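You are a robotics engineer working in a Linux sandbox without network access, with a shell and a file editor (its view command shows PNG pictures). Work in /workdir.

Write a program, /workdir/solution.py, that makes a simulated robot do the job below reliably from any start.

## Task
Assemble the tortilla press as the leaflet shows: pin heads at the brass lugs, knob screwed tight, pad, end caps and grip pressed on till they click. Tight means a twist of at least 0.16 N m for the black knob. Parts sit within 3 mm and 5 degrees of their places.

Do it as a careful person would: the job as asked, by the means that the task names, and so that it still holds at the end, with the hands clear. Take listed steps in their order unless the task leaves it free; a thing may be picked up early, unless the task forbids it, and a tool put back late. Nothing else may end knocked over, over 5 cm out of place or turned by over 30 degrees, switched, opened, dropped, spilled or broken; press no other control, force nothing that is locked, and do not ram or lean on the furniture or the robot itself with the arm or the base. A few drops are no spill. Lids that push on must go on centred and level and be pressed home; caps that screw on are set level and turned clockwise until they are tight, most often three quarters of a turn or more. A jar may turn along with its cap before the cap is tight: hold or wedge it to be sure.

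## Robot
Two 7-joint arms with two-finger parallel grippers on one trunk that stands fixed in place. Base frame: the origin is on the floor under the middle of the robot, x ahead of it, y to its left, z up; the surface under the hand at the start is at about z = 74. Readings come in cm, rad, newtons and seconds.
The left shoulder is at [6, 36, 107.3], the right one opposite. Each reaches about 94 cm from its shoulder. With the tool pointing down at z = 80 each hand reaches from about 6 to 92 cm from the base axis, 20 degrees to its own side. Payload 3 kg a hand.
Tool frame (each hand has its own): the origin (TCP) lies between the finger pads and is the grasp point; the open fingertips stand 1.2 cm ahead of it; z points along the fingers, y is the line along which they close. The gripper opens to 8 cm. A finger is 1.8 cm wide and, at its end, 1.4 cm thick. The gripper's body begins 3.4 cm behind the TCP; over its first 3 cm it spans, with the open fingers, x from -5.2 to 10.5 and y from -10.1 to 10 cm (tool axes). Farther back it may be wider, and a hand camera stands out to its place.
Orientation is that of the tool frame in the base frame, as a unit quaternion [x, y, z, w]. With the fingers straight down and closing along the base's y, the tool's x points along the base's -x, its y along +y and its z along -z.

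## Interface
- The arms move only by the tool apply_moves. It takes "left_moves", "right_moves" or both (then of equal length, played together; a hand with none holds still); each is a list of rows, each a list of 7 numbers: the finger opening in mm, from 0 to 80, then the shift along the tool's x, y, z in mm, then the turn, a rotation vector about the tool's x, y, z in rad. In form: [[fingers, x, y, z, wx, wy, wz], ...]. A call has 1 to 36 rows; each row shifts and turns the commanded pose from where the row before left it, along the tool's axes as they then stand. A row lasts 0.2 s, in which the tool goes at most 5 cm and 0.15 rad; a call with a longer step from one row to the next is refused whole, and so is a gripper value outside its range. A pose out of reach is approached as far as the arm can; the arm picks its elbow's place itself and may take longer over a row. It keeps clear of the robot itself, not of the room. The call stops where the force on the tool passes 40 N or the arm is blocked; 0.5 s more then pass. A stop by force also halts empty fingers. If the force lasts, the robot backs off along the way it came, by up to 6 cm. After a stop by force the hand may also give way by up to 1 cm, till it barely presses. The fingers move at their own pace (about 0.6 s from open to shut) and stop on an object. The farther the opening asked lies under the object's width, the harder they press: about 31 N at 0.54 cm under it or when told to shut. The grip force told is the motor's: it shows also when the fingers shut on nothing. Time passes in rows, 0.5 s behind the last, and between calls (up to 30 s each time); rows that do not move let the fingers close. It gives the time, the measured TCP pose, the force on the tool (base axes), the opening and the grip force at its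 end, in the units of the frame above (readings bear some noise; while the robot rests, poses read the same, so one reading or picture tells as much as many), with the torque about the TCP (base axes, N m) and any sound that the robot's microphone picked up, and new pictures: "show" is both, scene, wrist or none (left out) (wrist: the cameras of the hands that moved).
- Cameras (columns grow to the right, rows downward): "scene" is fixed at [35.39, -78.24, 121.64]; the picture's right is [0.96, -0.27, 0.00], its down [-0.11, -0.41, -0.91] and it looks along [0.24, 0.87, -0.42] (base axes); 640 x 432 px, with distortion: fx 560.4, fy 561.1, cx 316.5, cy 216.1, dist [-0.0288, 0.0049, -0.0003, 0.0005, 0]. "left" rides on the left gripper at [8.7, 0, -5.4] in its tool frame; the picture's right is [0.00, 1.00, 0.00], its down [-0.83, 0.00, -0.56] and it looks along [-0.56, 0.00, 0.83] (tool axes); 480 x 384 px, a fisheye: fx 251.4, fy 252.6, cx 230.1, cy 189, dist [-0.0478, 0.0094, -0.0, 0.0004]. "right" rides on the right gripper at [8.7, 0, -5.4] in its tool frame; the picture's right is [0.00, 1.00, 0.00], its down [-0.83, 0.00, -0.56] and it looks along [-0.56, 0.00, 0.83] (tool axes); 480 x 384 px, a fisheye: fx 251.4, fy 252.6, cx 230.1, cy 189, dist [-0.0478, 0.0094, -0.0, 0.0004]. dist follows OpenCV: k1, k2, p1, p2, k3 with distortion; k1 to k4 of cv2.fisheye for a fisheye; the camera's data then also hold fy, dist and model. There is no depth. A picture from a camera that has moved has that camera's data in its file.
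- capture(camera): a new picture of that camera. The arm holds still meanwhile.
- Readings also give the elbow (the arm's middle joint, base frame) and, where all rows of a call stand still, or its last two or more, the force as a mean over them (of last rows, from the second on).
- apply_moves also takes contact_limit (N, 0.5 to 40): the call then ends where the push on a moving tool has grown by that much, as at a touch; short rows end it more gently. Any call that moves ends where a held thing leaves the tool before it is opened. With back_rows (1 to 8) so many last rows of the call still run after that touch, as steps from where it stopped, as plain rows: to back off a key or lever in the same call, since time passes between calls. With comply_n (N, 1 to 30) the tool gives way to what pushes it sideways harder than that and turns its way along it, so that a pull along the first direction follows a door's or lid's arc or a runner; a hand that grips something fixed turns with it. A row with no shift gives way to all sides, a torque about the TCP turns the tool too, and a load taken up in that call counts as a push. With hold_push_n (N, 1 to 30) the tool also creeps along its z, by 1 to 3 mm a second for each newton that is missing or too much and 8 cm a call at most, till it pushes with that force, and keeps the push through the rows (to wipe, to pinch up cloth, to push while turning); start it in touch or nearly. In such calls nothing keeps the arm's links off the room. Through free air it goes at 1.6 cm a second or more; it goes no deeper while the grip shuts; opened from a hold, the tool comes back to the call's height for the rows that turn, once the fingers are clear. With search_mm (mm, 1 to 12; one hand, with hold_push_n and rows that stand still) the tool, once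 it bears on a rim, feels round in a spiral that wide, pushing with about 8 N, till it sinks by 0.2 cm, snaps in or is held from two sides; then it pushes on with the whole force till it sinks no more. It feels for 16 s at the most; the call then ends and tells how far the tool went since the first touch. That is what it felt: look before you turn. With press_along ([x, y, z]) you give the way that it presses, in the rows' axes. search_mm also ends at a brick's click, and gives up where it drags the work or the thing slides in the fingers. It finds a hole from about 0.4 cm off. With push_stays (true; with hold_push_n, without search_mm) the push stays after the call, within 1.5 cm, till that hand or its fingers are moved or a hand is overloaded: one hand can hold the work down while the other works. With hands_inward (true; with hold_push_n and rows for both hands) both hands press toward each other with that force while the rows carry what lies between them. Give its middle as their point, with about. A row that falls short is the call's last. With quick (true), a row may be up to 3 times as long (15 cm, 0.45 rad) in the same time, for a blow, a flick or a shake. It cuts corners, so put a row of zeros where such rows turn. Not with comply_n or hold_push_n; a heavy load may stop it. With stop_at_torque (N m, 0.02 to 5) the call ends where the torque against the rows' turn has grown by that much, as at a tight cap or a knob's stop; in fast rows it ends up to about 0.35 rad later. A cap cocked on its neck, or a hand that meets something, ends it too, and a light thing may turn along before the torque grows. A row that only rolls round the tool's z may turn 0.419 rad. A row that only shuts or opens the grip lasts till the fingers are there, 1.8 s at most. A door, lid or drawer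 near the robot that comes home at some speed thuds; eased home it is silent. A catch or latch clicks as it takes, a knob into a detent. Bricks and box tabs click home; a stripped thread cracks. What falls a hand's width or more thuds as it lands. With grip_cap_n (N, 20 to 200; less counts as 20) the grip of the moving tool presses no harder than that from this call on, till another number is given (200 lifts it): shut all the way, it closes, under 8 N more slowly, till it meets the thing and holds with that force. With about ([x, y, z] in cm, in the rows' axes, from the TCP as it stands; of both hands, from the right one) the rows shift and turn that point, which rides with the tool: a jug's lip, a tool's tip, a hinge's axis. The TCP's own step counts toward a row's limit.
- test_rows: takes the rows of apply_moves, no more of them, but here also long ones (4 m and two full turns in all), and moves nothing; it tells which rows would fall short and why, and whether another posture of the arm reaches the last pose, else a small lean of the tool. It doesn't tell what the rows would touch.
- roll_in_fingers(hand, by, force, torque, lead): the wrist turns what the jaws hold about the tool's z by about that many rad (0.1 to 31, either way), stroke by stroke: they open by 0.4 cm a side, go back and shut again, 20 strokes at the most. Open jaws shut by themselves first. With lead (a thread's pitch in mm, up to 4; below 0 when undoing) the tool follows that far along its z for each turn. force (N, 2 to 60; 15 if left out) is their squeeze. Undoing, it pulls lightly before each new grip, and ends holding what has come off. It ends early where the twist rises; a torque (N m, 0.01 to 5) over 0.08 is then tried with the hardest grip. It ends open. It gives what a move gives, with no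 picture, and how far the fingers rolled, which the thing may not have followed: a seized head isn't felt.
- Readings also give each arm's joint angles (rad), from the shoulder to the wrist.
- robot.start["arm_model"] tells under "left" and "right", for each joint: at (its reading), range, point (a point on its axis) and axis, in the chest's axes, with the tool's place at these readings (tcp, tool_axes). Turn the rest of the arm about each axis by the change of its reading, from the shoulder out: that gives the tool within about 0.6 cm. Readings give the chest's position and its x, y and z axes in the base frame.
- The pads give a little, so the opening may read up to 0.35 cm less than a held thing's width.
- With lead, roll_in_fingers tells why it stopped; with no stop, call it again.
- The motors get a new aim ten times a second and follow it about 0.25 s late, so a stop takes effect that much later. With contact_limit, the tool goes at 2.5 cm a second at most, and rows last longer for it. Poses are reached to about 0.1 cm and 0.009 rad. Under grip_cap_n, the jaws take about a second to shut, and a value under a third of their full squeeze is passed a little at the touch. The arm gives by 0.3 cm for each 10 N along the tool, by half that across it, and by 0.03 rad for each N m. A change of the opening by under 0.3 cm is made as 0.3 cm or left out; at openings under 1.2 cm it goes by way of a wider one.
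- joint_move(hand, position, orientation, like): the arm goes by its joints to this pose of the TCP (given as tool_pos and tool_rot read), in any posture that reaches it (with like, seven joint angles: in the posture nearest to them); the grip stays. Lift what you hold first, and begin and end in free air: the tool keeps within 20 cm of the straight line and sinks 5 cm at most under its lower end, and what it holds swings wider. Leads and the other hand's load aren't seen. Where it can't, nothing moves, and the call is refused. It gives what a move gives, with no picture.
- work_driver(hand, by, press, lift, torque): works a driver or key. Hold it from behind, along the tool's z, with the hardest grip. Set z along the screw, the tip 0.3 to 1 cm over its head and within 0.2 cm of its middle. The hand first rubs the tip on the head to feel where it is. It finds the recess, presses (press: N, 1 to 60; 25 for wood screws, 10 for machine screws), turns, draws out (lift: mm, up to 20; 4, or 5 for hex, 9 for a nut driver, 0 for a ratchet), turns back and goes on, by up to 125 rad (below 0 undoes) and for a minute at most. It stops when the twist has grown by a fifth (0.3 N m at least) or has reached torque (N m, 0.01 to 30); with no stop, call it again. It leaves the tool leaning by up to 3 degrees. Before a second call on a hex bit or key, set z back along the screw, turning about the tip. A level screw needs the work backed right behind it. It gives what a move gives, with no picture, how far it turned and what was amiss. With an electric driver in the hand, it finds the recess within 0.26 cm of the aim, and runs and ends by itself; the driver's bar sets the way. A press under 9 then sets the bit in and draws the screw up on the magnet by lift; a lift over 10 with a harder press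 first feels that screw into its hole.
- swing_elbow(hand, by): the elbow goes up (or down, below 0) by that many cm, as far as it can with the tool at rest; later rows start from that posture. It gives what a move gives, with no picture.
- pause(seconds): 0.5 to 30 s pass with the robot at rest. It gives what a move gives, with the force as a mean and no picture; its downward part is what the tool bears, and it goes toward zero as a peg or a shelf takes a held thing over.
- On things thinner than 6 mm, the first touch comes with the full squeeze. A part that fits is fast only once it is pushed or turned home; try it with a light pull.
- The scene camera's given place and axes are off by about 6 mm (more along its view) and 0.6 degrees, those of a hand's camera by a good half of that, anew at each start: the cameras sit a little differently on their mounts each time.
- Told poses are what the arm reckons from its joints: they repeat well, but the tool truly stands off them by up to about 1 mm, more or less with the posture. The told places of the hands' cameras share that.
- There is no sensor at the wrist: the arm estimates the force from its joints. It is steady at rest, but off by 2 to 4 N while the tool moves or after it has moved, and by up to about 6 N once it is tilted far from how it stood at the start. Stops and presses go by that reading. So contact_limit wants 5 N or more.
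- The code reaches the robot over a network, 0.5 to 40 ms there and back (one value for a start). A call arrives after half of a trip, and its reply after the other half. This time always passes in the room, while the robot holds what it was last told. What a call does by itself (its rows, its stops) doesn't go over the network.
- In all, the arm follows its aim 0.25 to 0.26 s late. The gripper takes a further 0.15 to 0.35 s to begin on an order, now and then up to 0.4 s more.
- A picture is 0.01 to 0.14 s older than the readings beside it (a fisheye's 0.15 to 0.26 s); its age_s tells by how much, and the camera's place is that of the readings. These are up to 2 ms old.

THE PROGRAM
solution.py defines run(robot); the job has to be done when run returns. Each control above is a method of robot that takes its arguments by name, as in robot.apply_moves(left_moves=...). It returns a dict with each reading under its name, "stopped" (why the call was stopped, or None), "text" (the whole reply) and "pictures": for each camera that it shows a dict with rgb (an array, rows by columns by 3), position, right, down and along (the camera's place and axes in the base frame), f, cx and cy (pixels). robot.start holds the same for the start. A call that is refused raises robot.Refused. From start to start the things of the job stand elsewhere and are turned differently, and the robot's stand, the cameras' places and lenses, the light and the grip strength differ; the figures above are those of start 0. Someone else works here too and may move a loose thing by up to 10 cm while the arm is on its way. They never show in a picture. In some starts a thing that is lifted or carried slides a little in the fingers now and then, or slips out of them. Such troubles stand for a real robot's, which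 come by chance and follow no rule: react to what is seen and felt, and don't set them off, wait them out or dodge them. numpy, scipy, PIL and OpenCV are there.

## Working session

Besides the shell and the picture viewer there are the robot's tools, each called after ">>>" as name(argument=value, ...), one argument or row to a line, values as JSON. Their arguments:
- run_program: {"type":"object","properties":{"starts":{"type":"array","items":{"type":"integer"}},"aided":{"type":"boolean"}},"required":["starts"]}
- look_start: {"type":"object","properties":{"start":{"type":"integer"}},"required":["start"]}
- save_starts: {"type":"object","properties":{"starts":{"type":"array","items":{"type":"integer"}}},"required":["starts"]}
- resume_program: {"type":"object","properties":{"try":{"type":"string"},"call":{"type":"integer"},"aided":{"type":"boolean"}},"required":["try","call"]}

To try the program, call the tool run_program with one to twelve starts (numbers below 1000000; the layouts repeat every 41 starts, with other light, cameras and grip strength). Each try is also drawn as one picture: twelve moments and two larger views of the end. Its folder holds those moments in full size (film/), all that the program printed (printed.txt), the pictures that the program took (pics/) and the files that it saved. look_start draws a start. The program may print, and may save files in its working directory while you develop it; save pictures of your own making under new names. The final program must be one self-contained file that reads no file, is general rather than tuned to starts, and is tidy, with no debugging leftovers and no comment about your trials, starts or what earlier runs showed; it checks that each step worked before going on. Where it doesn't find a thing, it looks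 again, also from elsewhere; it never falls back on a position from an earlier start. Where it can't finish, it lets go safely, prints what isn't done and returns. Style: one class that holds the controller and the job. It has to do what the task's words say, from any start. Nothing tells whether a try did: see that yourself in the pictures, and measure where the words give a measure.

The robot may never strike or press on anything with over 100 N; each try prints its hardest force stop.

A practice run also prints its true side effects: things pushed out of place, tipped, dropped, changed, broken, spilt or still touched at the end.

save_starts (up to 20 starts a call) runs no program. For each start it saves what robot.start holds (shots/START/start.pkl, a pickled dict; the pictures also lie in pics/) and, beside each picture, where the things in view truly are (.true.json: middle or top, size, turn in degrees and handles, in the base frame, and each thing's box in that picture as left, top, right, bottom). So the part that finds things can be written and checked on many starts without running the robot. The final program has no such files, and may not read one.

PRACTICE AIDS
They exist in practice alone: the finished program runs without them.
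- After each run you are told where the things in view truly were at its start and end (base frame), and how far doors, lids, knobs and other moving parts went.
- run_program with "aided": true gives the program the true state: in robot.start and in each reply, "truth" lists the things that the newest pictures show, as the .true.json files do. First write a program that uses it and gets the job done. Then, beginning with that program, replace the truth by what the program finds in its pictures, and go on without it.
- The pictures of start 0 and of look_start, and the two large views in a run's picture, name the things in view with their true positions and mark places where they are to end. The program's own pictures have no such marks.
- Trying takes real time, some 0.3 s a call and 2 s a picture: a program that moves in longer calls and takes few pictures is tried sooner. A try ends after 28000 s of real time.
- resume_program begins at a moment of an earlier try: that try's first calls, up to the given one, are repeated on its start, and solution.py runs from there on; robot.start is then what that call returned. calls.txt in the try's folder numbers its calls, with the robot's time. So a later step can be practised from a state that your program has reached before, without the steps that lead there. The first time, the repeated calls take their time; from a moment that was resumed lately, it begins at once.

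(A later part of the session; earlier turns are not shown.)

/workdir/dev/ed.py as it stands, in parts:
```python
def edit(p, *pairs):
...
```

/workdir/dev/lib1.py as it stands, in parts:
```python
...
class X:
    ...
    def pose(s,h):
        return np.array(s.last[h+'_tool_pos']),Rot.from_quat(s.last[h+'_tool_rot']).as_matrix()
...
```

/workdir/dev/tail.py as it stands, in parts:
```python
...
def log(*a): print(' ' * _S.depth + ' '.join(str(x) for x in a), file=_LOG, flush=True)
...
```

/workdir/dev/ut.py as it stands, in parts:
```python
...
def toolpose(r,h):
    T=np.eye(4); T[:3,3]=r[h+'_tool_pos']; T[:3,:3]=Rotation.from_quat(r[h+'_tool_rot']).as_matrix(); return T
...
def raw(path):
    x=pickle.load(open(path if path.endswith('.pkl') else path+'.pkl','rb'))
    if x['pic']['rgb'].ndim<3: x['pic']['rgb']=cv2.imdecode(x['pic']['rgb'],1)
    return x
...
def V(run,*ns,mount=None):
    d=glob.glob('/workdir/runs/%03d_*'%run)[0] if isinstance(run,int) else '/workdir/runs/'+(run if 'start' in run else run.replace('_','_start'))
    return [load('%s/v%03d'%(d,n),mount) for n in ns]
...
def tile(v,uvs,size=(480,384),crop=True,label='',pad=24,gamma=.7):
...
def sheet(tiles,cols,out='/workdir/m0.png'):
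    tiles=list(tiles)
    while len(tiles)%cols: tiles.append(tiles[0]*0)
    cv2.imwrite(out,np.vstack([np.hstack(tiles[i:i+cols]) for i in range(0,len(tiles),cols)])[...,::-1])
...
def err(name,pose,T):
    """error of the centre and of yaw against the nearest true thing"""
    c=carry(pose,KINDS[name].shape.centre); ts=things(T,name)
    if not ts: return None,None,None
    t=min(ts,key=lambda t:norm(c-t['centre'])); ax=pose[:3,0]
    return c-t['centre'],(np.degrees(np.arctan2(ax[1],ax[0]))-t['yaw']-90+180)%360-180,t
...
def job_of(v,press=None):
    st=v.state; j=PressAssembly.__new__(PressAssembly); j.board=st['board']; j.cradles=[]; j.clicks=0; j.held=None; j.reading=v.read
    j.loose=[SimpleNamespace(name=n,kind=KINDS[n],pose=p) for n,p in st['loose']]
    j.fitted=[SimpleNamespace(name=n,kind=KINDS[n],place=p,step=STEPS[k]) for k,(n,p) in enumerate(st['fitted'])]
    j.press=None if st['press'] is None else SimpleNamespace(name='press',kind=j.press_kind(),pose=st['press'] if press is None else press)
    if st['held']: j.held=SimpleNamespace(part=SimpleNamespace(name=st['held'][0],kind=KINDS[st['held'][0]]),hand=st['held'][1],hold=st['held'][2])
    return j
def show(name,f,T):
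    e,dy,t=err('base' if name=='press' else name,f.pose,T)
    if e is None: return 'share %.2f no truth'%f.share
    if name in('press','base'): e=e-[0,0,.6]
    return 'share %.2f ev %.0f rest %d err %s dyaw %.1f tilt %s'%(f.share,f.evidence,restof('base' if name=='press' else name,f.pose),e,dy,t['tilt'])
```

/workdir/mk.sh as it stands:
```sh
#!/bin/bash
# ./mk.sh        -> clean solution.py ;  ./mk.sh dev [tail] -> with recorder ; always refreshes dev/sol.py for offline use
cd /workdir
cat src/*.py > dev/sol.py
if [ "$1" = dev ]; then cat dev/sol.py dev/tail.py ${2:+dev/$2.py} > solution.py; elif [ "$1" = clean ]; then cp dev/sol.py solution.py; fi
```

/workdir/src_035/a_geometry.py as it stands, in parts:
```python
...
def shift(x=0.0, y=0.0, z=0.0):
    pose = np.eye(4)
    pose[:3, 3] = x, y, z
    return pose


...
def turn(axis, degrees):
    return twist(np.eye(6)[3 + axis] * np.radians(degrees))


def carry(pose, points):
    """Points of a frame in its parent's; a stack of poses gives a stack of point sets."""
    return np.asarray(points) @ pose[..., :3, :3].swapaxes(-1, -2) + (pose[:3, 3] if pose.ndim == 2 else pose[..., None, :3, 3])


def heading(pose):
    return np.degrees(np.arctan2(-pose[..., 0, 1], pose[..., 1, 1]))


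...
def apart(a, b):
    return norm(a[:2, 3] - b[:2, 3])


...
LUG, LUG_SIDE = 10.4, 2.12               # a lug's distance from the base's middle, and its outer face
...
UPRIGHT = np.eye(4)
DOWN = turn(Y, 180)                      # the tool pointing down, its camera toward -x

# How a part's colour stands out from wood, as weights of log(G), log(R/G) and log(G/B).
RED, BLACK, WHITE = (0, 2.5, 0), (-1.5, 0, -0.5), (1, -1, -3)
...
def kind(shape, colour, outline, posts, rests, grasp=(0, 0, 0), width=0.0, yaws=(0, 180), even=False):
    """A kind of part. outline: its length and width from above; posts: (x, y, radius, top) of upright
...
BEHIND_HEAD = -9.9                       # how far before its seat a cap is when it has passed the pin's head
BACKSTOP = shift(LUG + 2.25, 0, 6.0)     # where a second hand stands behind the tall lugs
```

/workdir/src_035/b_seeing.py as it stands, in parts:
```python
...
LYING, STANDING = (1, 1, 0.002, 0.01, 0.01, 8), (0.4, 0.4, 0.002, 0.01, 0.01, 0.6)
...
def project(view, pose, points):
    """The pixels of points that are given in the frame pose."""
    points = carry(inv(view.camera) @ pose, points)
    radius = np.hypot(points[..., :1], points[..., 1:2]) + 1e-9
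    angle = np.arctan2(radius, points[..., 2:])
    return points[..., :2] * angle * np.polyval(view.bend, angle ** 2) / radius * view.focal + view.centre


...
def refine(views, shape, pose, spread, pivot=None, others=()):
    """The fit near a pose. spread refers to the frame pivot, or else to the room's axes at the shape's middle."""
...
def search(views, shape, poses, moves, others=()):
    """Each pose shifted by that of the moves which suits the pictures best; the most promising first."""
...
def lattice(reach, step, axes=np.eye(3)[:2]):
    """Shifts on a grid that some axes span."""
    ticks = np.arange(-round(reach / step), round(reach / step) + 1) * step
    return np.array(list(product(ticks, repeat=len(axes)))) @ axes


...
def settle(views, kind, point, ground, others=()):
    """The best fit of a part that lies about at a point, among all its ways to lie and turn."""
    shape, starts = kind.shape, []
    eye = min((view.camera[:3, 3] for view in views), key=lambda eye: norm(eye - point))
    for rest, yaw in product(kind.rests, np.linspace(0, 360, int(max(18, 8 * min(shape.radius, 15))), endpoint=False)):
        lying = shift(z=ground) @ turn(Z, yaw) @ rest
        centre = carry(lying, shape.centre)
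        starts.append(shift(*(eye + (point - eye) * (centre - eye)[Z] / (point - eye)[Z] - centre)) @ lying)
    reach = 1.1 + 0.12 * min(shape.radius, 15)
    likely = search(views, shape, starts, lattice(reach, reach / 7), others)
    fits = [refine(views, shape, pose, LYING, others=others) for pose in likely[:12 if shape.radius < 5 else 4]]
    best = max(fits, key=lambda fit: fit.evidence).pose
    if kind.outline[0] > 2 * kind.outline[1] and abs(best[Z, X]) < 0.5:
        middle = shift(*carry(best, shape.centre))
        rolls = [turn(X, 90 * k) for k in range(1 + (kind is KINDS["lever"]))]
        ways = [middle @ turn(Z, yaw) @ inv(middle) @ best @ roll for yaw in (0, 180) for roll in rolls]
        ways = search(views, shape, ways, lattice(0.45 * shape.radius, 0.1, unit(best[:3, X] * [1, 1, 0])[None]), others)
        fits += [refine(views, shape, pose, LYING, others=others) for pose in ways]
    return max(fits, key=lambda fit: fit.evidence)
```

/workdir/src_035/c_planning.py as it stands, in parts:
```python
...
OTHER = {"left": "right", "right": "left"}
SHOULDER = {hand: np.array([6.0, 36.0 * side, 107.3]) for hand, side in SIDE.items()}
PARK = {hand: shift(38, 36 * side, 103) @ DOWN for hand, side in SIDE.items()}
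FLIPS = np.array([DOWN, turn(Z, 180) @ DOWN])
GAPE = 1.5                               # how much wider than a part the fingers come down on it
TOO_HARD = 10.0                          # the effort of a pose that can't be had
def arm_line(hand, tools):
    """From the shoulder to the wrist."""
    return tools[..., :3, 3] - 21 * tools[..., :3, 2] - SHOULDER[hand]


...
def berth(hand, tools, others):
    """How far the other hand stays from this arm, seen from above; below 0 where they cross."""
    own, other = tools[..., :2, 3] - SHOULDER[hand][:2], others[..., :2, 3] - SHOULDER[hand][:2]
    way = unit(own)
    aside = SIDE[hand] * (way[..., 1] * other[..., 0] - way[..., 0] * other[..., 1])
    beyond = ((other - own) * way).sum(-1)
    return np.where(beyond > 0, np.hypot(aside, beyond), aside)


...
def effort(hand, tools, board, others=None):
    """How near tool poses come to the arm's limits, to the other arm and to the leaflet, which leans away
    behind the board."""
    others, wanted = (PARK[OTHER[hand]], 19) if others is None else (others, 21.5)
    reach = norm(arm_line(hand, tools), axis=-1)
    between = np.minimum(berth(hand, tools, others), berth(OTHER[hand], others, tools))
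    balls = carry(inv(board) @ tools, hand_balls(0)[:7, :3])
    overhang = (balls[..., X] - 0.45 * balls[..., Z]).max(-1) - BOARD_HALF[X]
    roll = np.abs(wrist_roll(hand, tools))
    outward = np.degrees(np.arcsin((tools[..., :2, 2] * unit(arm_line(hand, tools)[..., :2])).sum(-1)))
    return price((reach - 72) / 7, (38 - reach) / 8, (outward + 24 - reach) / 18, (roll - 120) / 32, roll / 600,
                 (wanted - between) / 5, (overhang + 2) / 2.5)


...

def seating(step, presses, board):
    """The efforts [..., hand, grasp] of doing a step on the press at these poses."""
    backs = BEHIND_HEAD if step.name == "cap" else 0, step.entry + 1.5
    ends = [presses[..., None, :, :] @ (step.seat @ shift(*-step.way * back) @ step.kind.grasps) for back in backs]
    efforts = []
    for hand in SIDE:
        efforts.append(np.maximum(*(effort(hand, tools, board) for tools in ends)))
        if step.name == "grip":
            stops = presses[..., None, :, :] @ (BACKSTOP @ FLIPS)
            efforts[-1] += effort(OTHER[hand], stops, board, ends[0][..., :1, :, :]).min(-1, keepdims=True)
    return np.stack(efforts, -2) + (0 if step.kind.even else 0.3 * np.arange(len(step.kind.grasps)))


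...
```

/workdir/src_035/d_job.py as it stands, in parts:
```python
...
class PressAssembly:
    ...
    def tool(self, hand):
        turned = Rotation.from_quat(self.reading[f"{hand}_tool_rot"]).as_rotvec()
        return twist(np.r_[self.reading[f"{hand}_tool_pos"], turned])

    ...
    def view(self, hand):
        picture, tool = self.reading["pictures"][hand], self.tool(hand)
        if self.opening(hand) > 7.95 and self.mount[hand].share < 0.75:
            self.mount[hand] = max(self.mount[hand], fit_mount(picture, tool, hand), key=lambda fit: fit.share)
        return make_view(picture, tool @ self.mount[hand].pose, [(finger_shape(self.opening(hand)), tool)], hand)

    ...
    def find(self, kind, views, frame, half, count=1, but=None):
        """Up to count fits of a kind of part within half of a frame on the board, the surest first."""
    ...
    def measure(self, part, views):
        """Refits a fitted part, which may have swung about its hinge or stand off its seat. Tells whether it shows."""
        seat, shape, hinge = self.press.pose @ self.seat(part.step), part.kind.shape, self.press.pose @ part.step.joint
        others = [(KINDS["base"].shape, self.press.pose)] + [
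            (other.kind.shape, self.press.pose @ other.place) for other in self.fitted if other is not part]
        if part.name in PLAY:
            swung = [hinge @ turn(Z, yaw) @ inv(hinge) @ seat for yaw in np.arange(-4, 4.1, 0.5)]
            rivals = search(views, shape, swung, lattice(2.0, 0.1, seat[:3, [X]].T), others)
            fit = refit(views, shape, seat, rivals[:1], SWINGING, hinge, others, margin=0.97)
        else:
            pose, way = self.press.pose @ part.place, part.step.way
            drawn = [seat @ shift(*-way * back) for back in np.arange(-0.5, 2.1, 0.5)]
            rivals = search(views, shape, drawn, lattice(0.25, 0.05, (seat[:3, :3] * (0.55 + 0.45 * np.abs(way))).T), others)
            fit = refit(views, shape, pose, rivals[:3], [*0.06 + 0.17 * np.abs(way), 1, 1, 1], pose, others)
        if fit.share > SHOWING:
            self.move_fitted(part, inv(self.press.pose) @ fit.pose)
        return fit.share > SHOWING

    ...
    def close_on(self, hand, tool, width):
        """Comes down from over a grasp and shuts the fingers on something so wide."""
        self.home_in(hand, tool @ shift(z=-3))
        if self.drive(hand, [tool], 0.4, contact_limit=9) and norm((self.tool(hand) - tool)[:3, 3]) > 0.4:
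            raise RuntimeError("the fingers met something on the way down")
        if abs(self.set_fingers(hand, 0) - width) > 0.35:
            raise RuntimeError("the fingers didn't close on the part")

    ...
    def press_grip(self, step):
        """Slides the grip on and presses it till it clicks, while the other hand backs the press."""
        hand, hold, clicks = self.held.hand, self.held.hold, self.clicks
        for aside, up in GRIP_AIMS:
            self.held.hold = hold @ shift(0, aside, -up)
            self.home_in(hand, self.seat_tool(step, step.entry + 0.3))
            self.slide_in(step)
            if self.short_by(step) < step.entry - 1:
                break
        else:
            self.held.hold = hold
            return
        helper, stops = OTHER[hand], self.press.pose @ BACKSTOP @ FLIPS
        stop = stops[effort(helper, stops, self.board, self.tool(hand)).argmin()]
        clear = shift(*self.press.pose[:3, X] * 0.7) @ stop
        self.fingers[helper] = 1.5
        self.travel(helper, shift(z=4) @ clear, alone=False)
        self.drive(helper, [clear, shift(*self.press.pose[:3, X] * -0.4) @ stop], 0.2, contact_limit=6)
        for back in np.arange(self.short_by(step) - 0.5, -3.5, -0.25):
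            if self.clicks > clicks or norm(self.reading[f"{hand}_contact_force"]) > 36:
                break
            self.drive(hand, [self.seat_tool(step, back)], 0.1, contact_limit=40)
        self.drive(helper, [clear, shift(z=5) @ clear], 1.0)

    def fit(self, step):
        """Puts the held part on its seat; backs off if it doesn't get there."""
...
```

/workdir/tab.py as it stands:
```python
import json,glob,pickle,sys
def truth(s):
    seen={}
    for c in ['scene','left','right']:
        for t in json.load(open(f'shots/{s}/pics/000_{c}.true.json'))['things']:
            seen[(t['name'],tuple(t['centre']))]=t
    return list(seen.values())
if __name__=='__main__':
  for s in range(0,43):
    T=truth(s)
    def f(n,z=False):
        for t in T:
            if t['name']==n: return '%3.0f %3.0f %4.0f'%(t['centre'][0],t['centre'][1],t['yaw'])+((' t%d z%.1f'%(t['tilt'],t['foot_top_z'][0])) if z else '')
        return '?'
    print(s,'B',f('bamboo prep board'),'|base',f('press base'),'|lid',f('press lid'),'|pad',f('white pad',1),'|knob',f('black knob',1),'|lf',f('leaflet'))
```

```bash
cd /workdir; for r in 035_4 035_7 035_10 035_13 035_15 035_17 035_11 035_1; do echo "== $r"; ./lg $r 1 9999 150 | grep -B5 SETBACK | grep -v "^--" | grep -v "no hand can" | head -19; done | head -120
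```

```text
== 035_4
 find pad v005 | share 0.65 at [52.36 19.78 75.4 ] h -96 up 1.00 err [-0.14 -0.02 0. ] dyaw 178.9 tilt 0
 find pin v005 | share 0.52 at [ 52.78 -16.4 77. ] h 89 up 1.00 err [ 0.02 -0.18 -0. ] dyaw 179.9 tilt 90 | share 0.46 at [ 59.3 -16.6 77. ] h 88 up 1
 find cap v005 | share 0.54 at [68.48 -8.36 76.2 ] h -98 up 1.00 err [-0.03 -0.17 -0. ] dyaw 83.8 tilt 90 | share 0.52 at [ 74.32 -14.06 76.2 ] h -99 
> do_step 0 lid @18
 > place_base @18
 !! SETBACK the press isn't where it was
 > click_cap cap @326
 press v055 share 0.61 at [56.8 4.8] 46.5 err [ 0.1 -0. 0. ] dyaw -0.5 tilt 0
 measure pin v055 share 0.48 misfit [ 0.81 -0.03 -0.14 -0. 0.01 -0.03] err [-0.66 0.78 0.02] dyaw -179.5 tilt 90
 measure cap v055 share 0.55 misfit [ 0.29 0.09 -0.13 -0. 0.01 -0.01] err [ 0.09 0.03 -0.04] dyaw 0.5 tilt 90
 .336 r cl6 at [49.06 -2.09 81.33] F [0.5, -1.4, 4.0] op 8.0 TOUCH row 7
 !! SETBACK a finger landed on the pin's head or on the cap
 press v060 share 0.60 at [56.77 4.77] 46.5 err [ 0.07 -0.03 0. ] dyaw -0.5 tilt 0
 measure pin v060 share 0.40 misfit [ 0.82 -0.03 -0.14 -0. 0.01 -0.04] err [-0.7 0.76 0.02] dyaw -179.5 tilt 90
 measure cap v060 share 0.57 misfit [ 0.28 0.09 -0.13 -0. 0.01 -0.01] err [ 0.06 0.01 -0.04] dyaw 0.5 tilt 90
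 home_in r [ 0.06 0.02 0.04 -0.11 -0.05 0.09]
 .370 r cl6 at [49. -2.19 81.34] F [2.4, -1.0, 4.3] op 8.0 TOUCH row 7
 !! SETBACK a finger landed on the pin's head or on the cap
== 035_7
 find pad v042 | share 0.80 at [56.04 10.53 75.4 ] h 66 up 1.00 err [-0.06 0.03 -0. ] dyaw -179.9 tilt 0
 > pick right pad @221
 track pad v043 share 0.84 err [-0.02 0.02 -0. ] dyaw -179.9 tilt 0
 .231 r cl9 at [56.12 10.54 77.11] F [2.0, -2.0, 2.6] op 3.85
 fingers r 0.0 0.0
 !! SETBACK the fingers didn't close on the part
== 035_10
 short_by 1.17
 .89 l cl7 at [58.67 -6.64 81.24] F [0.9, 0.1, -3.7] op 1.6 TOUCH row 4
 short_by 1.17
 short_by 1.17
 short_by 1.17
 !! SETBACK the lid didn't go home
 .605 r cl40 at [48.32 -9.31 82.61] F [-6.4, -1.9, -0.2] op 2.55
 .606 r cl40 at [48.32 -9.31 82.61] F [-6.4, -2.0, -0.3] op 2.55
 .607 r cl40 at [48.33 -9.31 82.61] F [-6.2, -1.9, -0.3] op 2.55
 .608 r cl40 at [48.33 -9.31 82.61] F [-6.2, -1.9, -0.3] op 2.55
 short_by -0.13
 !! SETBACK the grip didn't go home
== 035_13
 find pad v033 | share 0.64 at [45.61 11.83 75.4 ] h -73 up 1.00 err [ 0.01 0.03 -0. ] dyaw -0.4 tilt 0
 > pick left pad @170
 track pad v034 share 0.79 err [ 0.01 0. -0. ] dyaw -0.4 tilt 0
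 .176 l cl9 at [45.66 11.83 77.16] F [0.1, 0.1, 0.8] op 3.78
 fingers l 0.0 0.0
 !! SETBACK the fingers didn't close on the part
== 035_15
 fingers r 3.5 3.46
 .540 r cl7 at [ 57.12 -17.51 80.11] F [0.2, -0.5, -1.4] op 3.46
 > locate grip @540
 find grip v097 | share 0.75 at [ 57.6 -17.6 76.7] h 160 up 1.00 err [-0.02 0. -0. ] dyaw 0.4 tilt 90
 > pick left grip @546
 !! SETBACK the grip isn't where it was
== 035_17
 find pad v005 | share 0.65 at [50.09 25.79 75.4 ] h 147 up 1.00 err [-0.01 -0.01 0. ] dyaw -1.1 tilt 0
 find pin v005 | share 0.49 at [ 52.97 -18.5 77. ] h 90 up 1.00 err [-0.05 -0.08 0. ] dyaw -179.7 tilt 90 | share 0.49 at [ 59.56 -18.57 77. ] h 89 up
 find cap v005 | share 0.59 at [ 68.46 -10.12 76.2 ] h -82 up 1.00 err [-0.14 -0.14 -0. ] dyaw 99.4 tilt 90 | share 0.55 at [ 74.42 -15.71 76.2 ] h -9
> do_step 0 lid @16
 > place_base @16
 !! SETBACK the press isn't where it was
== 035_11
 find pad v039 | share 0.69 at [42.98 28.97 75.4 ] h 32 up 1.00 err [-0.02 0.07 -0. ] dyaw -178.4 tilt 0
 > pick left pad @222
 track pad v040 share 0.78 err [ 0.02 0.01 -0. ] dyaw -180.0 tilt 0
 .226 l cl9 at [43.06 28.9 77.06] F [-2.3, 0.9, 1.6] op 3.7
 fingers l 0.0 0.0
 !! SETBACK the fingers didn't close on the part
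 find cap v073 | share 0.56 at [ 66.45 -11.76 76.2 ] h 98 up 1.00 err [-0.05 0.15 -0. ] dyaw -82.6 tilt 90
 find press v076 | share 0.53 at [53.43 3.79 75.4 ] h 39 up 1.00 err [-0.07 -0.11 0.01] dyaw 0.2 tilt 0
 find grip v076 | share 0.75 at [ 65.04 -19.78 76.7 ] h 2 up 1.00 err [ 0.05 0.02 -0. ] dyaw 0.7 tilt 90
 find pin v076 | share 0.58 at [ 51.5 -15.33 77. ] h 92 up 1.00 err [-0.07 -0.11 -0. ] dyaw -179.3 tilt 90
 find cap v076 | share 0.65 at [ 66.48 -11.82 76.2 ] h 98 up 1.00 err [-0.02 0.1 -0. ] dyaw -83.2 tilt 90
 !! SETBACK the pin had to be searched for
 > pick right grip @641
 track grip v109 share 0.84 err [-0.01 -0.09 -0. ] dyaw 0.6 tilt 90
 .647 r cl9 at [ 65.49 -19.89 77.07] F [0.0, 0.8, 0.4] op 4.1
 fingers r 0.0 2.55
 > line_up grip @649
 !! SETBACK a part slipped out of the fingers
> do_step 8 grip @664
== 035_1
 press v061 share 0.55 at [52.97 7.94] 92.4 err [-0.03 -0.06 0.01] dyaw 0.4 tilt 0
 .344 l cl9 at [58.18 6.35 82.97] F [-0.4, -0.4, 2.2] op 3.51
 hold v062 share 0.22 [-0.02 0. 0. -0. -0.21 0. ] err [ 0.06 0.23 -0.24] dyaw 114.4 tilt 90
 measure lid ['v061', 'v062'] share 0.67 misfit [ 0.16 0.07 -0. 0. 0. 0.08] err [-0.04 -0.04 -0. ] dyaw -0.6 tilt 0
 press ['v061', 'v062'] share 0.63 at [52.97 7.93] 92.4 err [-0.03 -0.07 0.01] dyaw 0.4 tilt 0
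 !! SETBACK the knob has shifted in the fingers
```

```bash
cd /workdir; for r in 035_7 035_13 035_11; do ./lg $r 1 9999 130 | grep -A12 "didn't close" | grep "find pad" | head -1; done; echo; ./lg 035_10 1 9999 170 | awk '/> line_up lid/{f=1} f' | head -52 | grep -v "short_by"; echo ...; ./lg 035_10 1 9999 170 | awk '/> press_grip/{f=1} f' | grep -v "short_by" | awk 'NR<16 || NR>30' | head -60
```

```text
 find pad v047 | share 0.70 at [54.93 16.07 75.4 ] h -110 up 1.00 err [-0.07 -0.03 0. ] dyaw 1.0 tilt 0
 find pad v038 | share 0.74 at [49.26 16.23 75.4 ] h -84 up 1.00 err [ 0.06 0.03 -0. ] dyaw -0.9 tilt 0
 find pad v044 | share 0.59 at [44.26 23.92 75.4 ] h -142 up 1.00 err [ 0.06 0.02 -0. ] dyaw 0.3 tilt 0

 > line_up lid @74
 hold v015 share 0.76 [-0.01 0.01 -0.02 -0.46 -0.29 -0.04] err [ 0.04 -0.06 -0.07] dyaw -0.0 tilt 0
 press v015 share 0.56 at [59.25 -6.63] 14.6 err [-0.15 -0.03 0. ] dyaw -0.4 tilt 0
 .82 l cl9 at [58.69 -6.76 83.57] F [0.4, 0.0, -3.5] op 1.6
 hold v016 share 0.72 [-0.02 0.01 -0.03 -0.49 -0.05 0. ] err [-0. -0.01 0.02] dyaw -0.3 tilt 0
 press ['v015', 'v016'] share 0.50 at [59.25 -6.6 ] 14.5 err [-0.15 -0. 0. ] dyaw -0.5 tilt 0
 > lower lid @85
 .87 l cl7 at [58.63 -6.66 81.27] F [-1.2, 0.7, -2.6] op 1.6 TOUCH row 10
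 .88 l cl7 at [58.61 -6.64 81.24] F [0.4, -0.9, -3.4] op 1.6 TOUCH row 5
 .89 l cl7 at [58.67 -6.64 81.24] F [0.9, 0.1, -3.7] op 1.6 TOUCH row 4
 !! SETBACK the lid didn't go home
> recover @90
 > put_down @91
 hold v017 share 0.75 [-0.02 -0. 0.03 -0.25 -7. 0.2 ] err [ 0.06 -0.12 -0.07] dyaw -0.5 tilt 7
 .96 l cl6 at [69.64 20.53 77.71] F [-1.6, -0.7, -4.9] op 1.6 TOUCH row 17
 fingers l 2.5 2.49
 .98 l cl7 at [69.87 20.17 81.14] F [0.9, 0.2, 0.5] op 2.49
 > locate press @98
 find press v019 | share 0.75 at [59.36 -6.55 75.4 ] h 15 up 1.00 err [-0.04 0.05 0. ] dyaw 0.2 tilt 0
 press ['v018', 'v019'] share 0.65 at [59.31 -6.58] 15.2 err [-0.09 0.02 0. ] dyaw 0.2 tilt 0
> do_step 0 lid @109
 > place_base @109
 > locate lid @109
 find lid v021 | share 0.67 at [69.32 21.1 75.4 ] h 122 up 1.00 err [ 0.03 0.02 -0. ] dyaw 0.1 tilt 0
 > pick left lid @120
 track lid v022 share 0.74 err [ 0.03 0.01 -0. ] dyaw -0.0 tilt 0
 .126 l cl9 at [69.72 20.54 77.68] F [0.7, 0.2, 0.7] op 3.14
 fingers l 0.0 1.6
 > line_up lid @128
 hold v023 share 0.76 [-0.06 0.01 -0.04 -0.28 0.09 0.11] err [ 0.03 -0.07 -0.03] dyaw 0.3 tilt 0
 press v023 share 0.60 at [59.39 -6.64] 15.0 err [-0.01 -0.04 0. ] dyaw -0.0 tilt 0
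 .136 l cl9 at [58.87 -6.77 83.57] F [-0.3, 0.3, -4.5] op 1.6
 hold v024 share 0.71 [-0.06 0.01 -0.04 -0.32 0.19 0.13] err [-0.07 -0.03 0.01] dyaw -0.1 tilt 0
 press ['v023', 'v024'] share 0.61 at [59.39 -6.64] 15.0 err [-0.01 -0.04 0. ] dyaw -0.0 tilt 0
 home_in l [ 0.07 0.01 -0.08 -0.08 0.1 0.05]
 > lower lid @142
 .144 l cl7 at [58.82 -6.8 80.06] F [0.0, -0.5, -3.2] op 1.6 TOUCH row 20
 fingers l 2.3 2.3
 .146 l cl7 at [58.84 -6.79 83.58] F [0.1, -0.1, 0.3] op 2.3
 > inspect lid @146
 press ['v025', 'v026'] share 0.65 at [59.4 -6.54] 15.3 err [0. 0.06 0. ] dyaw 0.3 tilt 0
 measure lid ['v025', 'v026'] share 0.54 misfit [-0.05 -0.1 -0. 0. 0. -0.45] err [ 0.01 0.06 -0. ] dyaw -0.1 tilt 0
 > set_right lid @157
 press v027 share 0.73 at [59.32 -6.62] 15.4 err [-0.08 -0.02 0. ] dyaw 0.4 tilt 0
 measure lid v027 share 0.64 misfit [ 0.02 -0.08 -0. -0. 0. -0.29] err [-0.01 0.01 -0. ] dyaw 0.1 tilt 0
...
 > press_grip grip @586
 > slide_in grip @589
 .590 r cl6 at [ 45.25 -10.07 82.47] F [0.5, -1.2, -0.7] op 2.55
 .591 r cl6 at [46.85 -9.64 82.53] F [0.4, 2.3, -0.1] op 2.55
 .592 r cl6 at [48.28 -9.27 82.65] F [-2.4, 1.2, 0.2] op 2.55
 .596 l cl6 at [71.3 -3.46 81.47] F [5.2, 0.6, -0.7] op 1.47
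 .597 r cl40 at [48.32 -9.31 82.6 ] F [-6.3, -2.0, -0.3] op 2.55
 .598 r cl40 at [48.32 -9.31 82.61] F [-6.5, -2.0, -0.2] op 2.55
 .599 r cl40 at [48.32 -9.31 82.61] F [-6.4, -1.9, -0.2] op 2.55
 .600 r cl40 at [48.32 -9.31 82.61] F [-6.5, -2.0, -0.3] op 2.55
 .601 r cl40 at [48.32 -9.31 82.61] F [-6.6, -2.1, -0.3] op 2.55
 .602 r cl40 at [48.32 -9.31 82.61] F [-6.3, -2.0, -0.3] op 2.55
 .603 r cl40 at [48.32 -9.31 82.61] F [-6.4, -1.8, -0.4] op 2.55
 .604 r cl40 at [48.32 -9.31 82.61] F [-6.4, -1.9, -0.3] op 2.55
 .605 r cl40 at [48.32 -9.31 82.61] F [-6.4, -1.9, -0.2] op 2.55
 measure lever v108 share 0.62 misfit [-0.3 0.01 -0. -0. -0. -0.05] err [-0.1 0.06 -0. ] dyaw 0.4 tilt 90
 press v108 share 0.54 at [59.1 -6.58] 14.4 err [-0.1 0.02 0. ] dyaw 0.4 tilt 0
 .628 r cl9 at [ 42.97 -10.74 82.55] F [2.4, 0.8, 0.2] op 2.55
 hold v109 share 0.52 [-0.04 0. 0.28 1.17 -2.42 0.05] err [ 0.12 0.05 -0.02] dyaw 0.4 tilt 90
 measure lever ['v108', 'v109'] share 0.58 misfit [ 0.07 0. -0. 0. -0. -0.04] err [ 0.26 0.14 -0. ] dyaw 0.3 tilt 90
 press ['v108', 'v109'] share 0.55 at [59.1 -6.58] 14.4 err [-0.1 0.02 0. ] dyaw 0.4 tilt 0
 > press_grip grip @631
 > slide_in grip @635
 .636 r cl6 at [ 45.46 -10.09 82.58] F [0.6, 0.9, -0.4] op 2.55
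 .637 r cl6 at [46.94 -9.71 82.5 ] F [1.5, 0.6, 2.4] op 2.55
 .638 r cl6 at [48.33 -9.33 82.53] F [-1.2, 1.8, 0.1] op 2.55 TOUCH row 14
 .642 l cl6 at [71.3 -3.45 81.47] F [1.4, 0.1, 0.1] op 1.48 TOUCH row 27
 .643 r cl40 at [48.34 -9.31 82.49] F [-9.7, -1.9, 2.0] op 2.55
 .644 r cl40 at [48.51 -9.31 82.47] F [-14.2, -3.2, 1.1] op 2.55 heard: snap
 fingers r 3.2 3.25
 .647 r cl7 at [49.2 -9.22 86.09] F [1.0, 1.3, 1.8] op 3.25
 > inspect grip @647
 measure lid ['v110', 'v111'] share 0.56 misfit [-0.09 -0.03 -0. -0. 0. -0.07] err [-0.07 0.02 -0. ] dyaw 0.4 tilt 0
 measure lever ['v110', 'v111'] share 0.69 misfit [-0.01 -0.03 -0. 0. -0. 0.06] err [-0.02 0.02 -0. ] dyaw 0.5 tilt 90
 press ['v110', 'v111'] share 0.58 at [59.28 -6.55] 14.4 err [-0.02 0.05 0. ] dyaw 0.4 tilt 0
 measure grip ['v110', 'v111'] share 0.64 misfit [ 0.09 -0.02 -0.08 0. -0.04 0.23] err [0.11 0.01 0.02] dyaw 0.7 tilt 90
> withdraw @658
calls 662 views 111 clock 1371.4 real 1684
```

```bash
cd /workdir; ./lg 035_1 1 9999 170 | awk '/do_step 4/{f=1} f' | head -62 | grep -v "short_by\|fingers"
```

```text
> do_step 4 knob @297
 > locate knob @297
 find knob v055 | share 0.49 at [47.03 44.35 75.57] h 91 up -0.00 err [ 0.08 -0.04 -0.03] dyaw 90.0 tilt 90
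 > tip_over knob @305
 > move_aside knob @305
 > pick left knob @305
 track knob v056 share 0.56 err [ 0.19 -0.09 -0.03] dyaw 90.4 tilt 90
 .311 l cl9 at [45.51 44.69 75.48] F [-0.8, -0.3, 2.2] op 4.61
 > put_down @313
 hold v057 share 0.63 [ 0.31 0. -0.1 -0.01 -87.86 -0. ] err [-0.15 0.03 -0.07] dyaw 87.6 tilt 90
 .318 l cl6 at [61.79 37.7 76.86] F [2.4, -1.3, 4.1] op 3.07
 .320 l cl7 at [62. 37.64 80.27] F [1.5, -1.2, 1.0] op 3.97
 > locate knob @320
 find knob v059 | share 0.51 at [61.74 37.7 75.4 ] h -60 up 1.00 err [ 0.04 -0. -0.22] dyaw -64.4 tilt 90
 > pick left knob @326
 track knob v060 share 0.42 err [ 0.02 0.23 -0.22] dyaw -64.7 tilt 90
 home_in l [ 0.04 -0.03 0.05 -0.14 0.21 0.02]
 .336 l cl9 at [61.65 37.92 77.4 ] F [-0.4, -0.2, 2.2] op 4.67
 > line_up knob @338
 hold v061 share 0.29 [-0.02 0. 0. -0. -0.21 0. ] err [ 0.06 0.17 -0.16] dyaw 113.8 tilt 90
 measure lid v061 share 0.67 misfit [ 0.15 0.06 -0. 0. 0. 0.12] err [-0.03 -0.03 -0. ] dyaw -0.5 tilt 0
 press v061 share 0.55 at [52.97 7.94] 92.4 err [-0.03 -0.06 0.01] dyaw 0.4 tilt 0
 .344 l cl9 at [58.18 6.35 82.97] F [-0.4, -0.4, 2.2] op 3.51
 hold v062 share 0.22 [-0.02 0. 0. -0. -0.21 0. ] err [ 0.06 0.23 -0.24] dyaw 114.4 tilt 90
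 measure lid ['v061', 'v062'] share 0.67 misfit [ 0.16 0.07 -0. 0. 0. 0.08] err [-0.04 -0.04 -0. ] dyaw -0.6 tilt 0
 press ['v061', 'v062'] share 0.63 at [52.97 7.93] 92.4 err [-0.03 -0.07 0.01] dyaw 0.4 tilt 0
> recover @345
 > put_down @346
 hold v063 share 0.28 [-0.02 0. 0. -0. -0.21 0. ] err [-0.13 0.21 -0.18] dyaw 115.7 tilt 90
 .351 l cl6 at [62.09 37.49 77.38] F [0.2, 0.7, 4.4] op 3.51
 .353 l cl7 at [62.05 37.47 80.9 ] F [-1.0, 0.9, 2.0] op 4.41
 > locate press @353
 find press v065 | share 0.58 at [52.96 8.04 75.4 ] h 93 up 1.00 err [-0.04 0.04 0. ] dyaw 0.5 tilt 0
 measure lid ['v064', 'v065'] share 0.63 misfit [ 0.1 0.1 -0. -0. 0. 0.45] err [ 0. -0.08 -0. ] dyaw -0.0 tilt 0
 press ['v064', 'v065'] share 0.58 at [53.02 7.94] 92.5 err [ 0.02 -0.06 0. ] dyaw 0.5 tilt 0
> do_step 4 knob @361
 > set_right lid @361
 press v066 share 0.74 at [53.02 7.98] 92.6 err [ 0.02 -0.02 0. ] dyaw 0.6 tilt 0
 measure lid v066 share 0.59 misfit [ 0.16 0.07 -0. 0. 0. 0.51] err [ 0.03 0.02 -0. ] dyaw 0.1 tilt 0
 .370 r cl9 at [52.87 12.11 80.51] F [0.8, -1.3, 0.6] op 3.94
 .372 r cl9 at [52.82 12.07 80.56] F [0.1, -0.5, 0.8] op 1.59
 .374 r cl7 at [52.82 11.99 84.09] F [1.5, -0.4, -1.0] op 2.49
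 > inspect lid @374
 press ['v067', 'v068'] share 0.68 at [52.96 7.97] 92.4 err [-0.04 -0.03 0. ] dyaw 0.4 tilt 0
 measure lid ['v067', 'v068'] share 0.64 misfit [ 0.01 0.02 -0. -0. 0. 0.22] err [-0.08 -0.04 -0. ] dyaw -0.4 tilt 0
 > locate knob @385
 find knob v070 | share 0.60 at [60.88 36.54 76.97] h 102 up 0.00 err [-0.06 -0.08 -0.03] dyaw 92.0 tilt 90
 > tip_over knob @393
 > pick left knob @393
 track knob v071 share 0.60 err [ 0.01 -0.04 -0.03] dyaw 89.9 tilt 90
 .399 l cl9 at [62.49 37.32 77.15] F [0.2, -0.3, 0.2] op 4.61
 > put_down @401
 hold v072 share 0.63 [-0.34 -0.02 -0.06 0.09 42.28 0.01] err [ 0.01 -0.05 -0.07] dyaw 9.0 tilt 18
 .406 l cl6 at [62.42 37.21 77.42] F [1.5, -1.0, 2.2] op 3.13 TOUCH row 17
```

```bash
cd /workdir; grep -h "TEST\|POS\|BACK" runs/034_start12/log.txt | cut -c1-420 | head; cat > /tmp/g.py <<'E'
from ut import *
import re
for d in sorted(glob.glob('/workdir/runs/03[235]*')):
    L=open(d+'/log.txt').read().split('\n')
    for i,l in enumerate(L):
        if '> press_grip' in l:
            v=re.findall(r'v\d\d\d',' '.join(L[i-3:i]))[-1]; x=raw(d+'/'+v); st=x['state']; h=st['hand']; T=toolpose(x['read'],h); P=st['press']
            seg=[]
            for m in L[i+1:]:
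                if 'inspect' in m or 'SETBACK' in m: break
                seg.append(m)
            pr=[np.array(re.search(r'at \[([^\]]*)\]',m).group(1).split(),float) for m in seg if "limit': 40" in m]
            if not pr: continue
            T2=T.copy(); T2[:3,3]=pr[-1]
            stops=P@BACKSTOP@FLIPS; k=effort(OTHER[h],stops,st['board'],T2).argmin()
            stall=len(pr)>3 and norm(pr[-1]-pr[-3])<.03
            print(d[-11:].split('/')[-1],h[0],'press',P[:2,3],'h %.0f'%heading(P),'camPress',('in' if T[:3,0]@P[:3,0]>0 else 'out'),'camHelp',['in','out'][k],'berth %.1f %.1f'%(berth(h,T2,stops[k]),berth(OTHER[h],stops[k],T2)),'STALL' if stall else '')
E
cp /tmp/g.py dev/g.py; ./py dev/g.py
```

```text
TEST every row is in reach
POS [48.71  1.88 85.27] ['clock: 51.6', 'left_elbow: [19.61, 23.3, 134.09]', 'right_elbow: [32.91, -23.0, 120.58]', "left joints allow a turn about the tool's z of: [4.712, -2.269]"]
TEST left hand would fall short: row 2 (row 2: the arm would meet the other arm; short by 0.4 cm and 0.0 rad; no clear posture reaches the last pose from here; it does with the tool turned by [-0.262, 0.052, 0.0] rad about the base axes)
POS [49.29  1.78 85.29] ['clock: 52.5', 'left_elbow: [19.88, 23.21, 133.91]', 'left hand out of reach, approached as far as the arm can: row 2 (row 2: the arm would meet the other arm; short by 0.4 cm and 0.0 rad)', 'right_elbow: [32.91, -23.0, 120.58]', "left joints allow a turn about the tool's z of: [1.92, -1.047]"]
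TEST left hand would fall short: row 1, 2 (row 1: the arm would meet the other arm; short by 0.5 cm and 0.0 rad; no clear posture reaches the last pose from here; it does with the tool turned by [-0.262, 0.052, 0.0] rad about the base axes)
POS [49.29  1.79 85.28] ['clock: 53.2', 'left_elbow: [19.88, 23.21, 133.91]', 'left hand out of reach, approached as far as the arm can: row 1 (row 1: the arm would meet the other arm; short by 0.5 cm and 0.0 rad)', 'right_elbow: [32.91, -23.0, 120.58]', "left joints allow a turn about the tool's z of: [1.92, -1.047]"]
TEST left hand would fall short: row 1, 2 (row 1: the arm would meet the other arm; short by 0.5 cm and 0.0 rad; no clear posture reaches the last pose from here; it does with the tool turned by [-0.262, 0.052, 0.0] rad about the base axes)
POS [49.29  1.79 85.29] ['clock: 54.0', 'left_elbow: [19.88, 23.21, 133.91]', 'left hand out of reach, approached as far as the arm can: row 1 (row 1: the arm would meet the other arm; short by 0.5 cm and 0.0 rad)', 'right_elbow: [32.91, -23.0, 120.58]', "left joints allow a turn about the tool's z of: [1.92, -1.047]"]
BACK [44.86  2.64 85.31] [44.79  2.63 85.3 ]
032_start0 l press [61.45 10.45] h -132 camPress out camHelp out berth 20.7 23.0 
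032_start1 l press [59.42  3.52] h -131 camPress out camHelp out berth 22.1 23.3 
032_start14 r press [59.51  3.12] h 32 camPress out camHelp in berth 23.5 19.0 
032_start22 l press [57.41 -9.11] h -157 camPress out camHelp out berth 20.5 24.8 
032_start27 r press [58.01 -4.53] h 15 camPress out camHelp in berth 23.5 16.8 
032_start3 r press [58.34 -8.63] h 15 camPress out camHelp in berth 23.6 17.4 
032_start38 r press [58.65 -5.76] h 46 camPress out camHelp out berth 23.4 22.5 
032_start5 l press [59.96 -8.53] h -125 camPress out camHelp out berth 23.6 23.6 
033_start12 l press [60.64 -0.45] h -11 camPress out camHelp in berth 23.8 14.4 STALL
033_start12 l press [60.65 -0.49] h -11 camPress out camHelp in berth 23.8 14.4 STALL
033_start12 l press [60.69 -0.55] h -11 camPress out camHelp in berth 23.8 14.4 STALL
033_start12 l press [60.7 -0.5] h -11 camPress out camHelp in berth 23.8 14.2 STALL
033_start12 l press [60.77 -0.55] h -11 camPress out camHelp in berth 23.7 14.3 
033_start2 r press [56.71  6.34] h 104 camPress out camHelp out berth 23.5 23.5 
033_start20 l press [57.13 -0.15] h -105 camPress out camHelp out berth 23.3 23.3 
033_start22 l press [56.74 -4.8 ] h -133 camPress out camHelp out berth 22.9 23.5 
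033_start35 l press [61.55 -4.09] h -15 camPress out camHelp in berth 23.8 14.7 STALL
033_start35 l press [61.52 -4.2 ] h -16 camPress out camHelp in berth 23.8 14.9 STALL
033_start35 l press [61.45 -4.5 ] h -17 camPress out camHelp in berth 23.8 15.3 STALL
033_start6 l press [66.89 -8.76] h -31 camPress out camHelp in berth 23.3 16.9 
033_start8 r press [59.82 -9.77] h 33 camPress out camHelp in berth 23.8 21.4 
033_start9 r press [53.63  5.18] h 29 camPress out camHelp in berth 23.4 18.5 
035_start1 r press [52.74  8.06] h 94 camPress out camHelp out berth 23.1 23.1 
035_start10 r press [59.14 -6.57] h 14 camPress out camHelp in berth 23.8 16.9 STALL
035_start10 r press [59.1  -6.58] h 14 camPress out camHelp in berth 23.6 16.8 
035_start13 l press [54.72 -4.77] h -21 camPress out camHelp in berth 23.5 16.6 
035_start15 l press [65.26 12.64] h -116 camPress out camHelp out berth 23.0 23.6 
035_start16 l press [55.5  -2.85] h -82 camPress out camHelp out berth 23.5 23.5 
035_start17 l press [61.07  9.28] h -33 camPress out camHelp in berth 23.5 21.0 
035_start35 r press [ 60.74 -10.51] h 30 camPress out camHelp in berth 23.7 20.8 
035_start36 l press [60.7   3.17] h -24 camPress out camHelp in berth 23.4 18.2 
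035_start4 r press [56.65  4.7 ] h 46 camPress out camHelp out berth 23.7 21.7 
035_start7 r press [ 43.29 -11.32] h 81 camPress out camHelp out berth 23.7 23.7 
```

```bash
cd /workdir; cat dev/ed.py
./py - <<'E'
from ed import edit
edit('a',
('BACKSTOP = shift(LUG + 2.25, 0, 6.0)     # where a second hand stands behind the tall lugs',
 '''# How a second hand may stand behind the tall lugs; by leaning it makes room for the first.
BACKSTOPS = np.array([shift(LUG + 2.25, 0, 6.0) @ turn(X, roll) @ flip for roll in (0, -14, 14) for flip in FLIPS])'''),
('''DOWN = turn(Y, 180)                      # the tool pointing down, its camera toward -x
''','''DOWN = turn(Y, 180)                      # the tool pointing down, its camera toward -x
FLIPS = np.array([DOWN, turn(Z, 180) @ DOWN])
'''))
edit('c',
('''FLIPS = np.array([DOWN, turn(Z, 180) @ DOWN])
''',''),
('''own, other = tools[..., :2, 3] - SHOULDER[hand][:2], others[..., :2, 3] - SHOULDER[hand][:2]''',
 '''own, other = arm_line(hand, tools)[..., :2], arm_line(hand, others)[..., :2]'''),
('''"""How far the other hand stays from this arm''','''"""How far the other wrist stays from this arm'''),
('''(PARK[OTHER[hand]], 19) if others is None else (others, 21.5)''','''(PARK[OTHER[hand]], 19) if others is None else (others, 24.5)'''),
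('''            stops = presses[..., None, :, :] @ (BACKSTOP @ FLIPS)
            efforts[-1] += effort(OTHER[hand], stops, board, ends[0][..., :1, :, :]).min(-1, keepdims=True)
''','''            efforts[-1] += backing(OTHER[hand], presses, board, ends[0][..., :1, :, :]).min(-1, keepdims=True)
'''),
('''def seating(step, presses, board):''','''def backing(hand, presses, board, others):
    """The efforts [..., stop] of standing behind the press while the other hand pushes from the poses others."""
    return effort(hand, presses[..., None, :, :] @ BACKSTOPS, board, others) + np.abs(BACKSTOPS[:, Y, Z])


def seating(step, presses, board):'''))
edit('d',
('''        helper, stops = OTHER[hand], self.press.pose @ BACKSTOP @ FLIPS
        stop = stops[effort(helper, stops, self.board, self.tool(hand)).argmin()]
''','''        helper = OTHER[hand]
        stop = self.press.pose @ BACKSTOPS[backing(helper, self.press.pose, self.board, self.tool(hand)).argmin()]
'''),
('''drawn = [seat @ shift(*-way * back) for back in np.arange(-0.5, 2.1, 0.5)]''',
 '''drawn = [seat @ shift(*-way * back) for back in np.arange(0.15 if part.name == "pin" else -0.5, 2.2, 0.5)]'''),
('''- width) > 0.35:''','''- width) > 0.27:'''))
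edit('b',
(('''    shape, starts = kind.shape, []''','''    best = max(fits, key=lambda fit: fit.evidence).pose'''),
'''    shape, fits, size = kind.shape, [], min(kind.shape.radius, 15)
    eye = min((view.camera[:3, 3] for view in views), key=lambda eye: norm(eye - point))
    for rest in kind.rests:
        centre = carry(shift(z=ground) @ rest, shape.centre)
        lying = shift(*eye + (point - eye) * (centre - eye)[Z] / (point - eye)[Z])
        starts = [lying @ turn(Z, yaw) @ shift(*-centre + [0, 0, ground]) @ rest
                  for yaw in np.linspace(0, 360, int(max(18, 8 * size)), endpoint=False)]
        likely = search(views, shape, starts, lattice(1, 1 / 7) * (1.1 + 0.12 * size), others)
        fits += [refine(views, shape, pose, LYING, others=others) for pose in likely[:6 if size < 5 else 4]]
    best = max(fits, key=lambda fit: fit.evidence).pose'''))
E
sed -n '/^def settle/,$p' src/b_seeing.py
```

```text
def edit(p, *pairs):
    p='/workdir/src/'+{'a':'a_geometry','b':'b_seeing','c':'c_planning','d':'d_job'}[p]+'.py'
    s=open(p).read()
    for a,b in pairs:
        if isinstance(a,tuple):
            assert s.count(a[0])==1,(s.count(a[0]),a[0])
            i=s.index(a[0]); j=s.index(a[1],i); s=s[:i]+b+s[j:]
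        else:
            assert s.count(a)==1,(s.count(a),a); s=s.replace(a,b)
    open(p,'w').write(s)
def settle(views, kind, point, ground, others=()):
    """The best fit of a part that lies about at a point, among all its ways to lie and turn."""
    shape, fits, size = kind.shape, [], min(kind.shape.radius, 15)
    eye = min((view.camera[:3, 3] for view in views), key=lambda eye: norm(eye - point))
    for rest in kind.rests:
        centre = carry(shift(z=ground) @ rest, shape.centre)
        lying = shift(*eye + (point - eye) * (centre - eye)[Z] / (point - eye)[Z])
        starts = [lying @ turn(Z, yaw) @ shift(*-centre + [0, 0, ground]) @ rest
                  for yaw in np.linspace(0, 360, int(max(18, 8 * size)), endpoint=False)]
        likely = search(views, shape, starts, lattice(1, 1 / 7) * (1.1 + 0.12 * size), others)
        fits += [refine(views, shape, pose, LYING, others=others) for pose in likely[:6 if size < 5 else 4]]
    best = max(fits, key=lambda fit: fit.evidence).pose    best = max(fits, key=lambda fit: fit.evidence).pose
    if kind.outline[0] > 2 * kind.outline[1] and abs(best[Z, X]) < 0.5:
        middle = shift(*carry(best, shape.centre))
        rolls = [turn(X, 90 * k) for k in range(1 + (kind is KINDS["lever"]))]
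        ways = [middle @ turn(Z, yaw) @ inv(middle) @ best @ roll for yaw in (0, 180) for roll in rolls]
        ways = search(views, shape, ways, lattice(0.45 * shape.radius, 0.1, unit(best[:3, X] * [1, 1, 0])[None]), others)
        fits += [refine(views, shape, pose, LYING, others=others) for pose in ways]
    return max(fits, key=lambda fit: fit.evidence)
```

```bash
cd /workdir; ./py - <<'E'
from ed import edit
edit('b',
('''    best = max(fits, key=lambda fit: fit.evidence).pose    best''','''    best'''),
(('''        centre = carry(shift(z=ground) @ rest, shape.centre)''','''        likely = search(views, shape, starts, lattice(1, 1 / 7)'''),
'''        centre = carry(rest, shape.centre)
        spot = shift(*eye + (point - eye) * (ground + centre - eye)[Z] / (point - eye)[Z])
        starts = [spot @ turn(Z, yaw) @ shift(*-centre) @ rest
                  for yaw in np.linspace(0, 360, int(max(18, 8 * size)), endpoint=False)]
'''))
E
./mk.sh lib; cat > dev/t_find.py <<'E'
# regression of find() on recorded close looks: t_find.py names [glob]
from ut import *
import re
from multiprocessing import Pool
names=sys.argv[1].split(',')
def one(a):
    d,name,n,old=a
    vs=V(d,n-1,n); j=job_of(vs[1]); P=[p for p in j.loose if p.name==name]
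    tool=vs[1].tool; part=min(P,key=lambda p:apart(p.pose,tool)) if P else None
    if not part: return None
    mid=shift(*carry(part.pose,part.kind.shape.centre)-part.pose[:3,3])@part.pose
    f=j.find(part.kind,vs,mid,(14,14),but=part)
    if not f: return '%s %s v%d none (old %s)'%(d,name,n,old)
    e,dy,t=err(name,f[0].pose,vs[1].truth)
    if e is None: return None
    bad=norm(e[:2])>.3 or abs(e[2])>.09
    return ('%s %s v%d %s (old %s)'%(d,name,n,show(name,f[0],vs[1].truth),old)) if bad else 'ok'
A=[]
for d in sorted(glob.glob('/workdir/runs/'+(sys.argv[2] if len(sys.argv)>2 else '03[235]*'))):
    L=open(d+'/log.txt').read().split('\n')
    for i,l in enumerate(L):
        m=re.match(r'\s*find (\w+) v(\d+)(?: \| share (\S+))?',l)
        if m and m.group(1) in names and any('> locate' in x for x in L[max(0,i-4):i]) and int(m.group(2))>5 and 'survey' not in L[i-1]: A.append((d.split('/')[-1],m.group(1),int(m.group(2)),m.group(3)))
with Pool(os.cpu_count()) as p: R=p.map(one,A)
print(sum(r=='ok' for r in R),'ok of',len(R)); print('\n'.join(r for r in R if r and r!='ok'))
E
nproc; time ./py dev/t_find.py knob,pad
```

```text
2
121 ok of 122
033_start33 knob v68 share 0.50 ev 17 rest 1 err [-10.68  12.27  -1.43] dyaw 16.6 tilt 90 (old 0.50)
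real	1m16.997s
user	2m27.126s
sys	0m0.843s
```

```bash
cd /workdir; ./lg 033_33 1 9999 170 | grep -B3 -A4 "find knob v068"; ./py - <<'E'
from ut import *
vs=V('033_33',67,68); j=job_of(vs[1]); part=[p for p in j.loose if p.name=='knob'][0]
f=j.find(part.kind,vs,part.pose,(14,14),but=part)[0]
sheet([tile(v,project(v,f.pose,part.kind.shape.corners),crop=False) for v in vs],2)
E
```

```text
 find press v066 | share 0.60 at [61.13 -8.31 75.4 ] h 27 up 1.00 err [ 0.03 -0.01 0.01] dyaw 0.2 tilt 0
> do_step 4 knob @386
 > locate knob @386
 find knob v068 | share 0.50 at [45.26 15.76 75.57] h 16 up -0.00 err [-10.68 12.27 -1.43] dyaw 16.6 tilt 90
 find knob v070 | share 0.44 at [55.48 4.8 75.4 ] h -160 up 1.00 err [-0.02 -0. -0.22] dyaw 18.3 tilt 90
 find knob v072 | share 0.45 at [55.48 4.77 75.4 ] h 120 up 1.00 err [-0.02 -0.03 -0.22] dyaw -62.2 tilt 90
 > pick right knob @413
 track knob v073 share 0.37 err [ 0.03 -0.24 -0.22] dyaw -62.1 tilt 90
```

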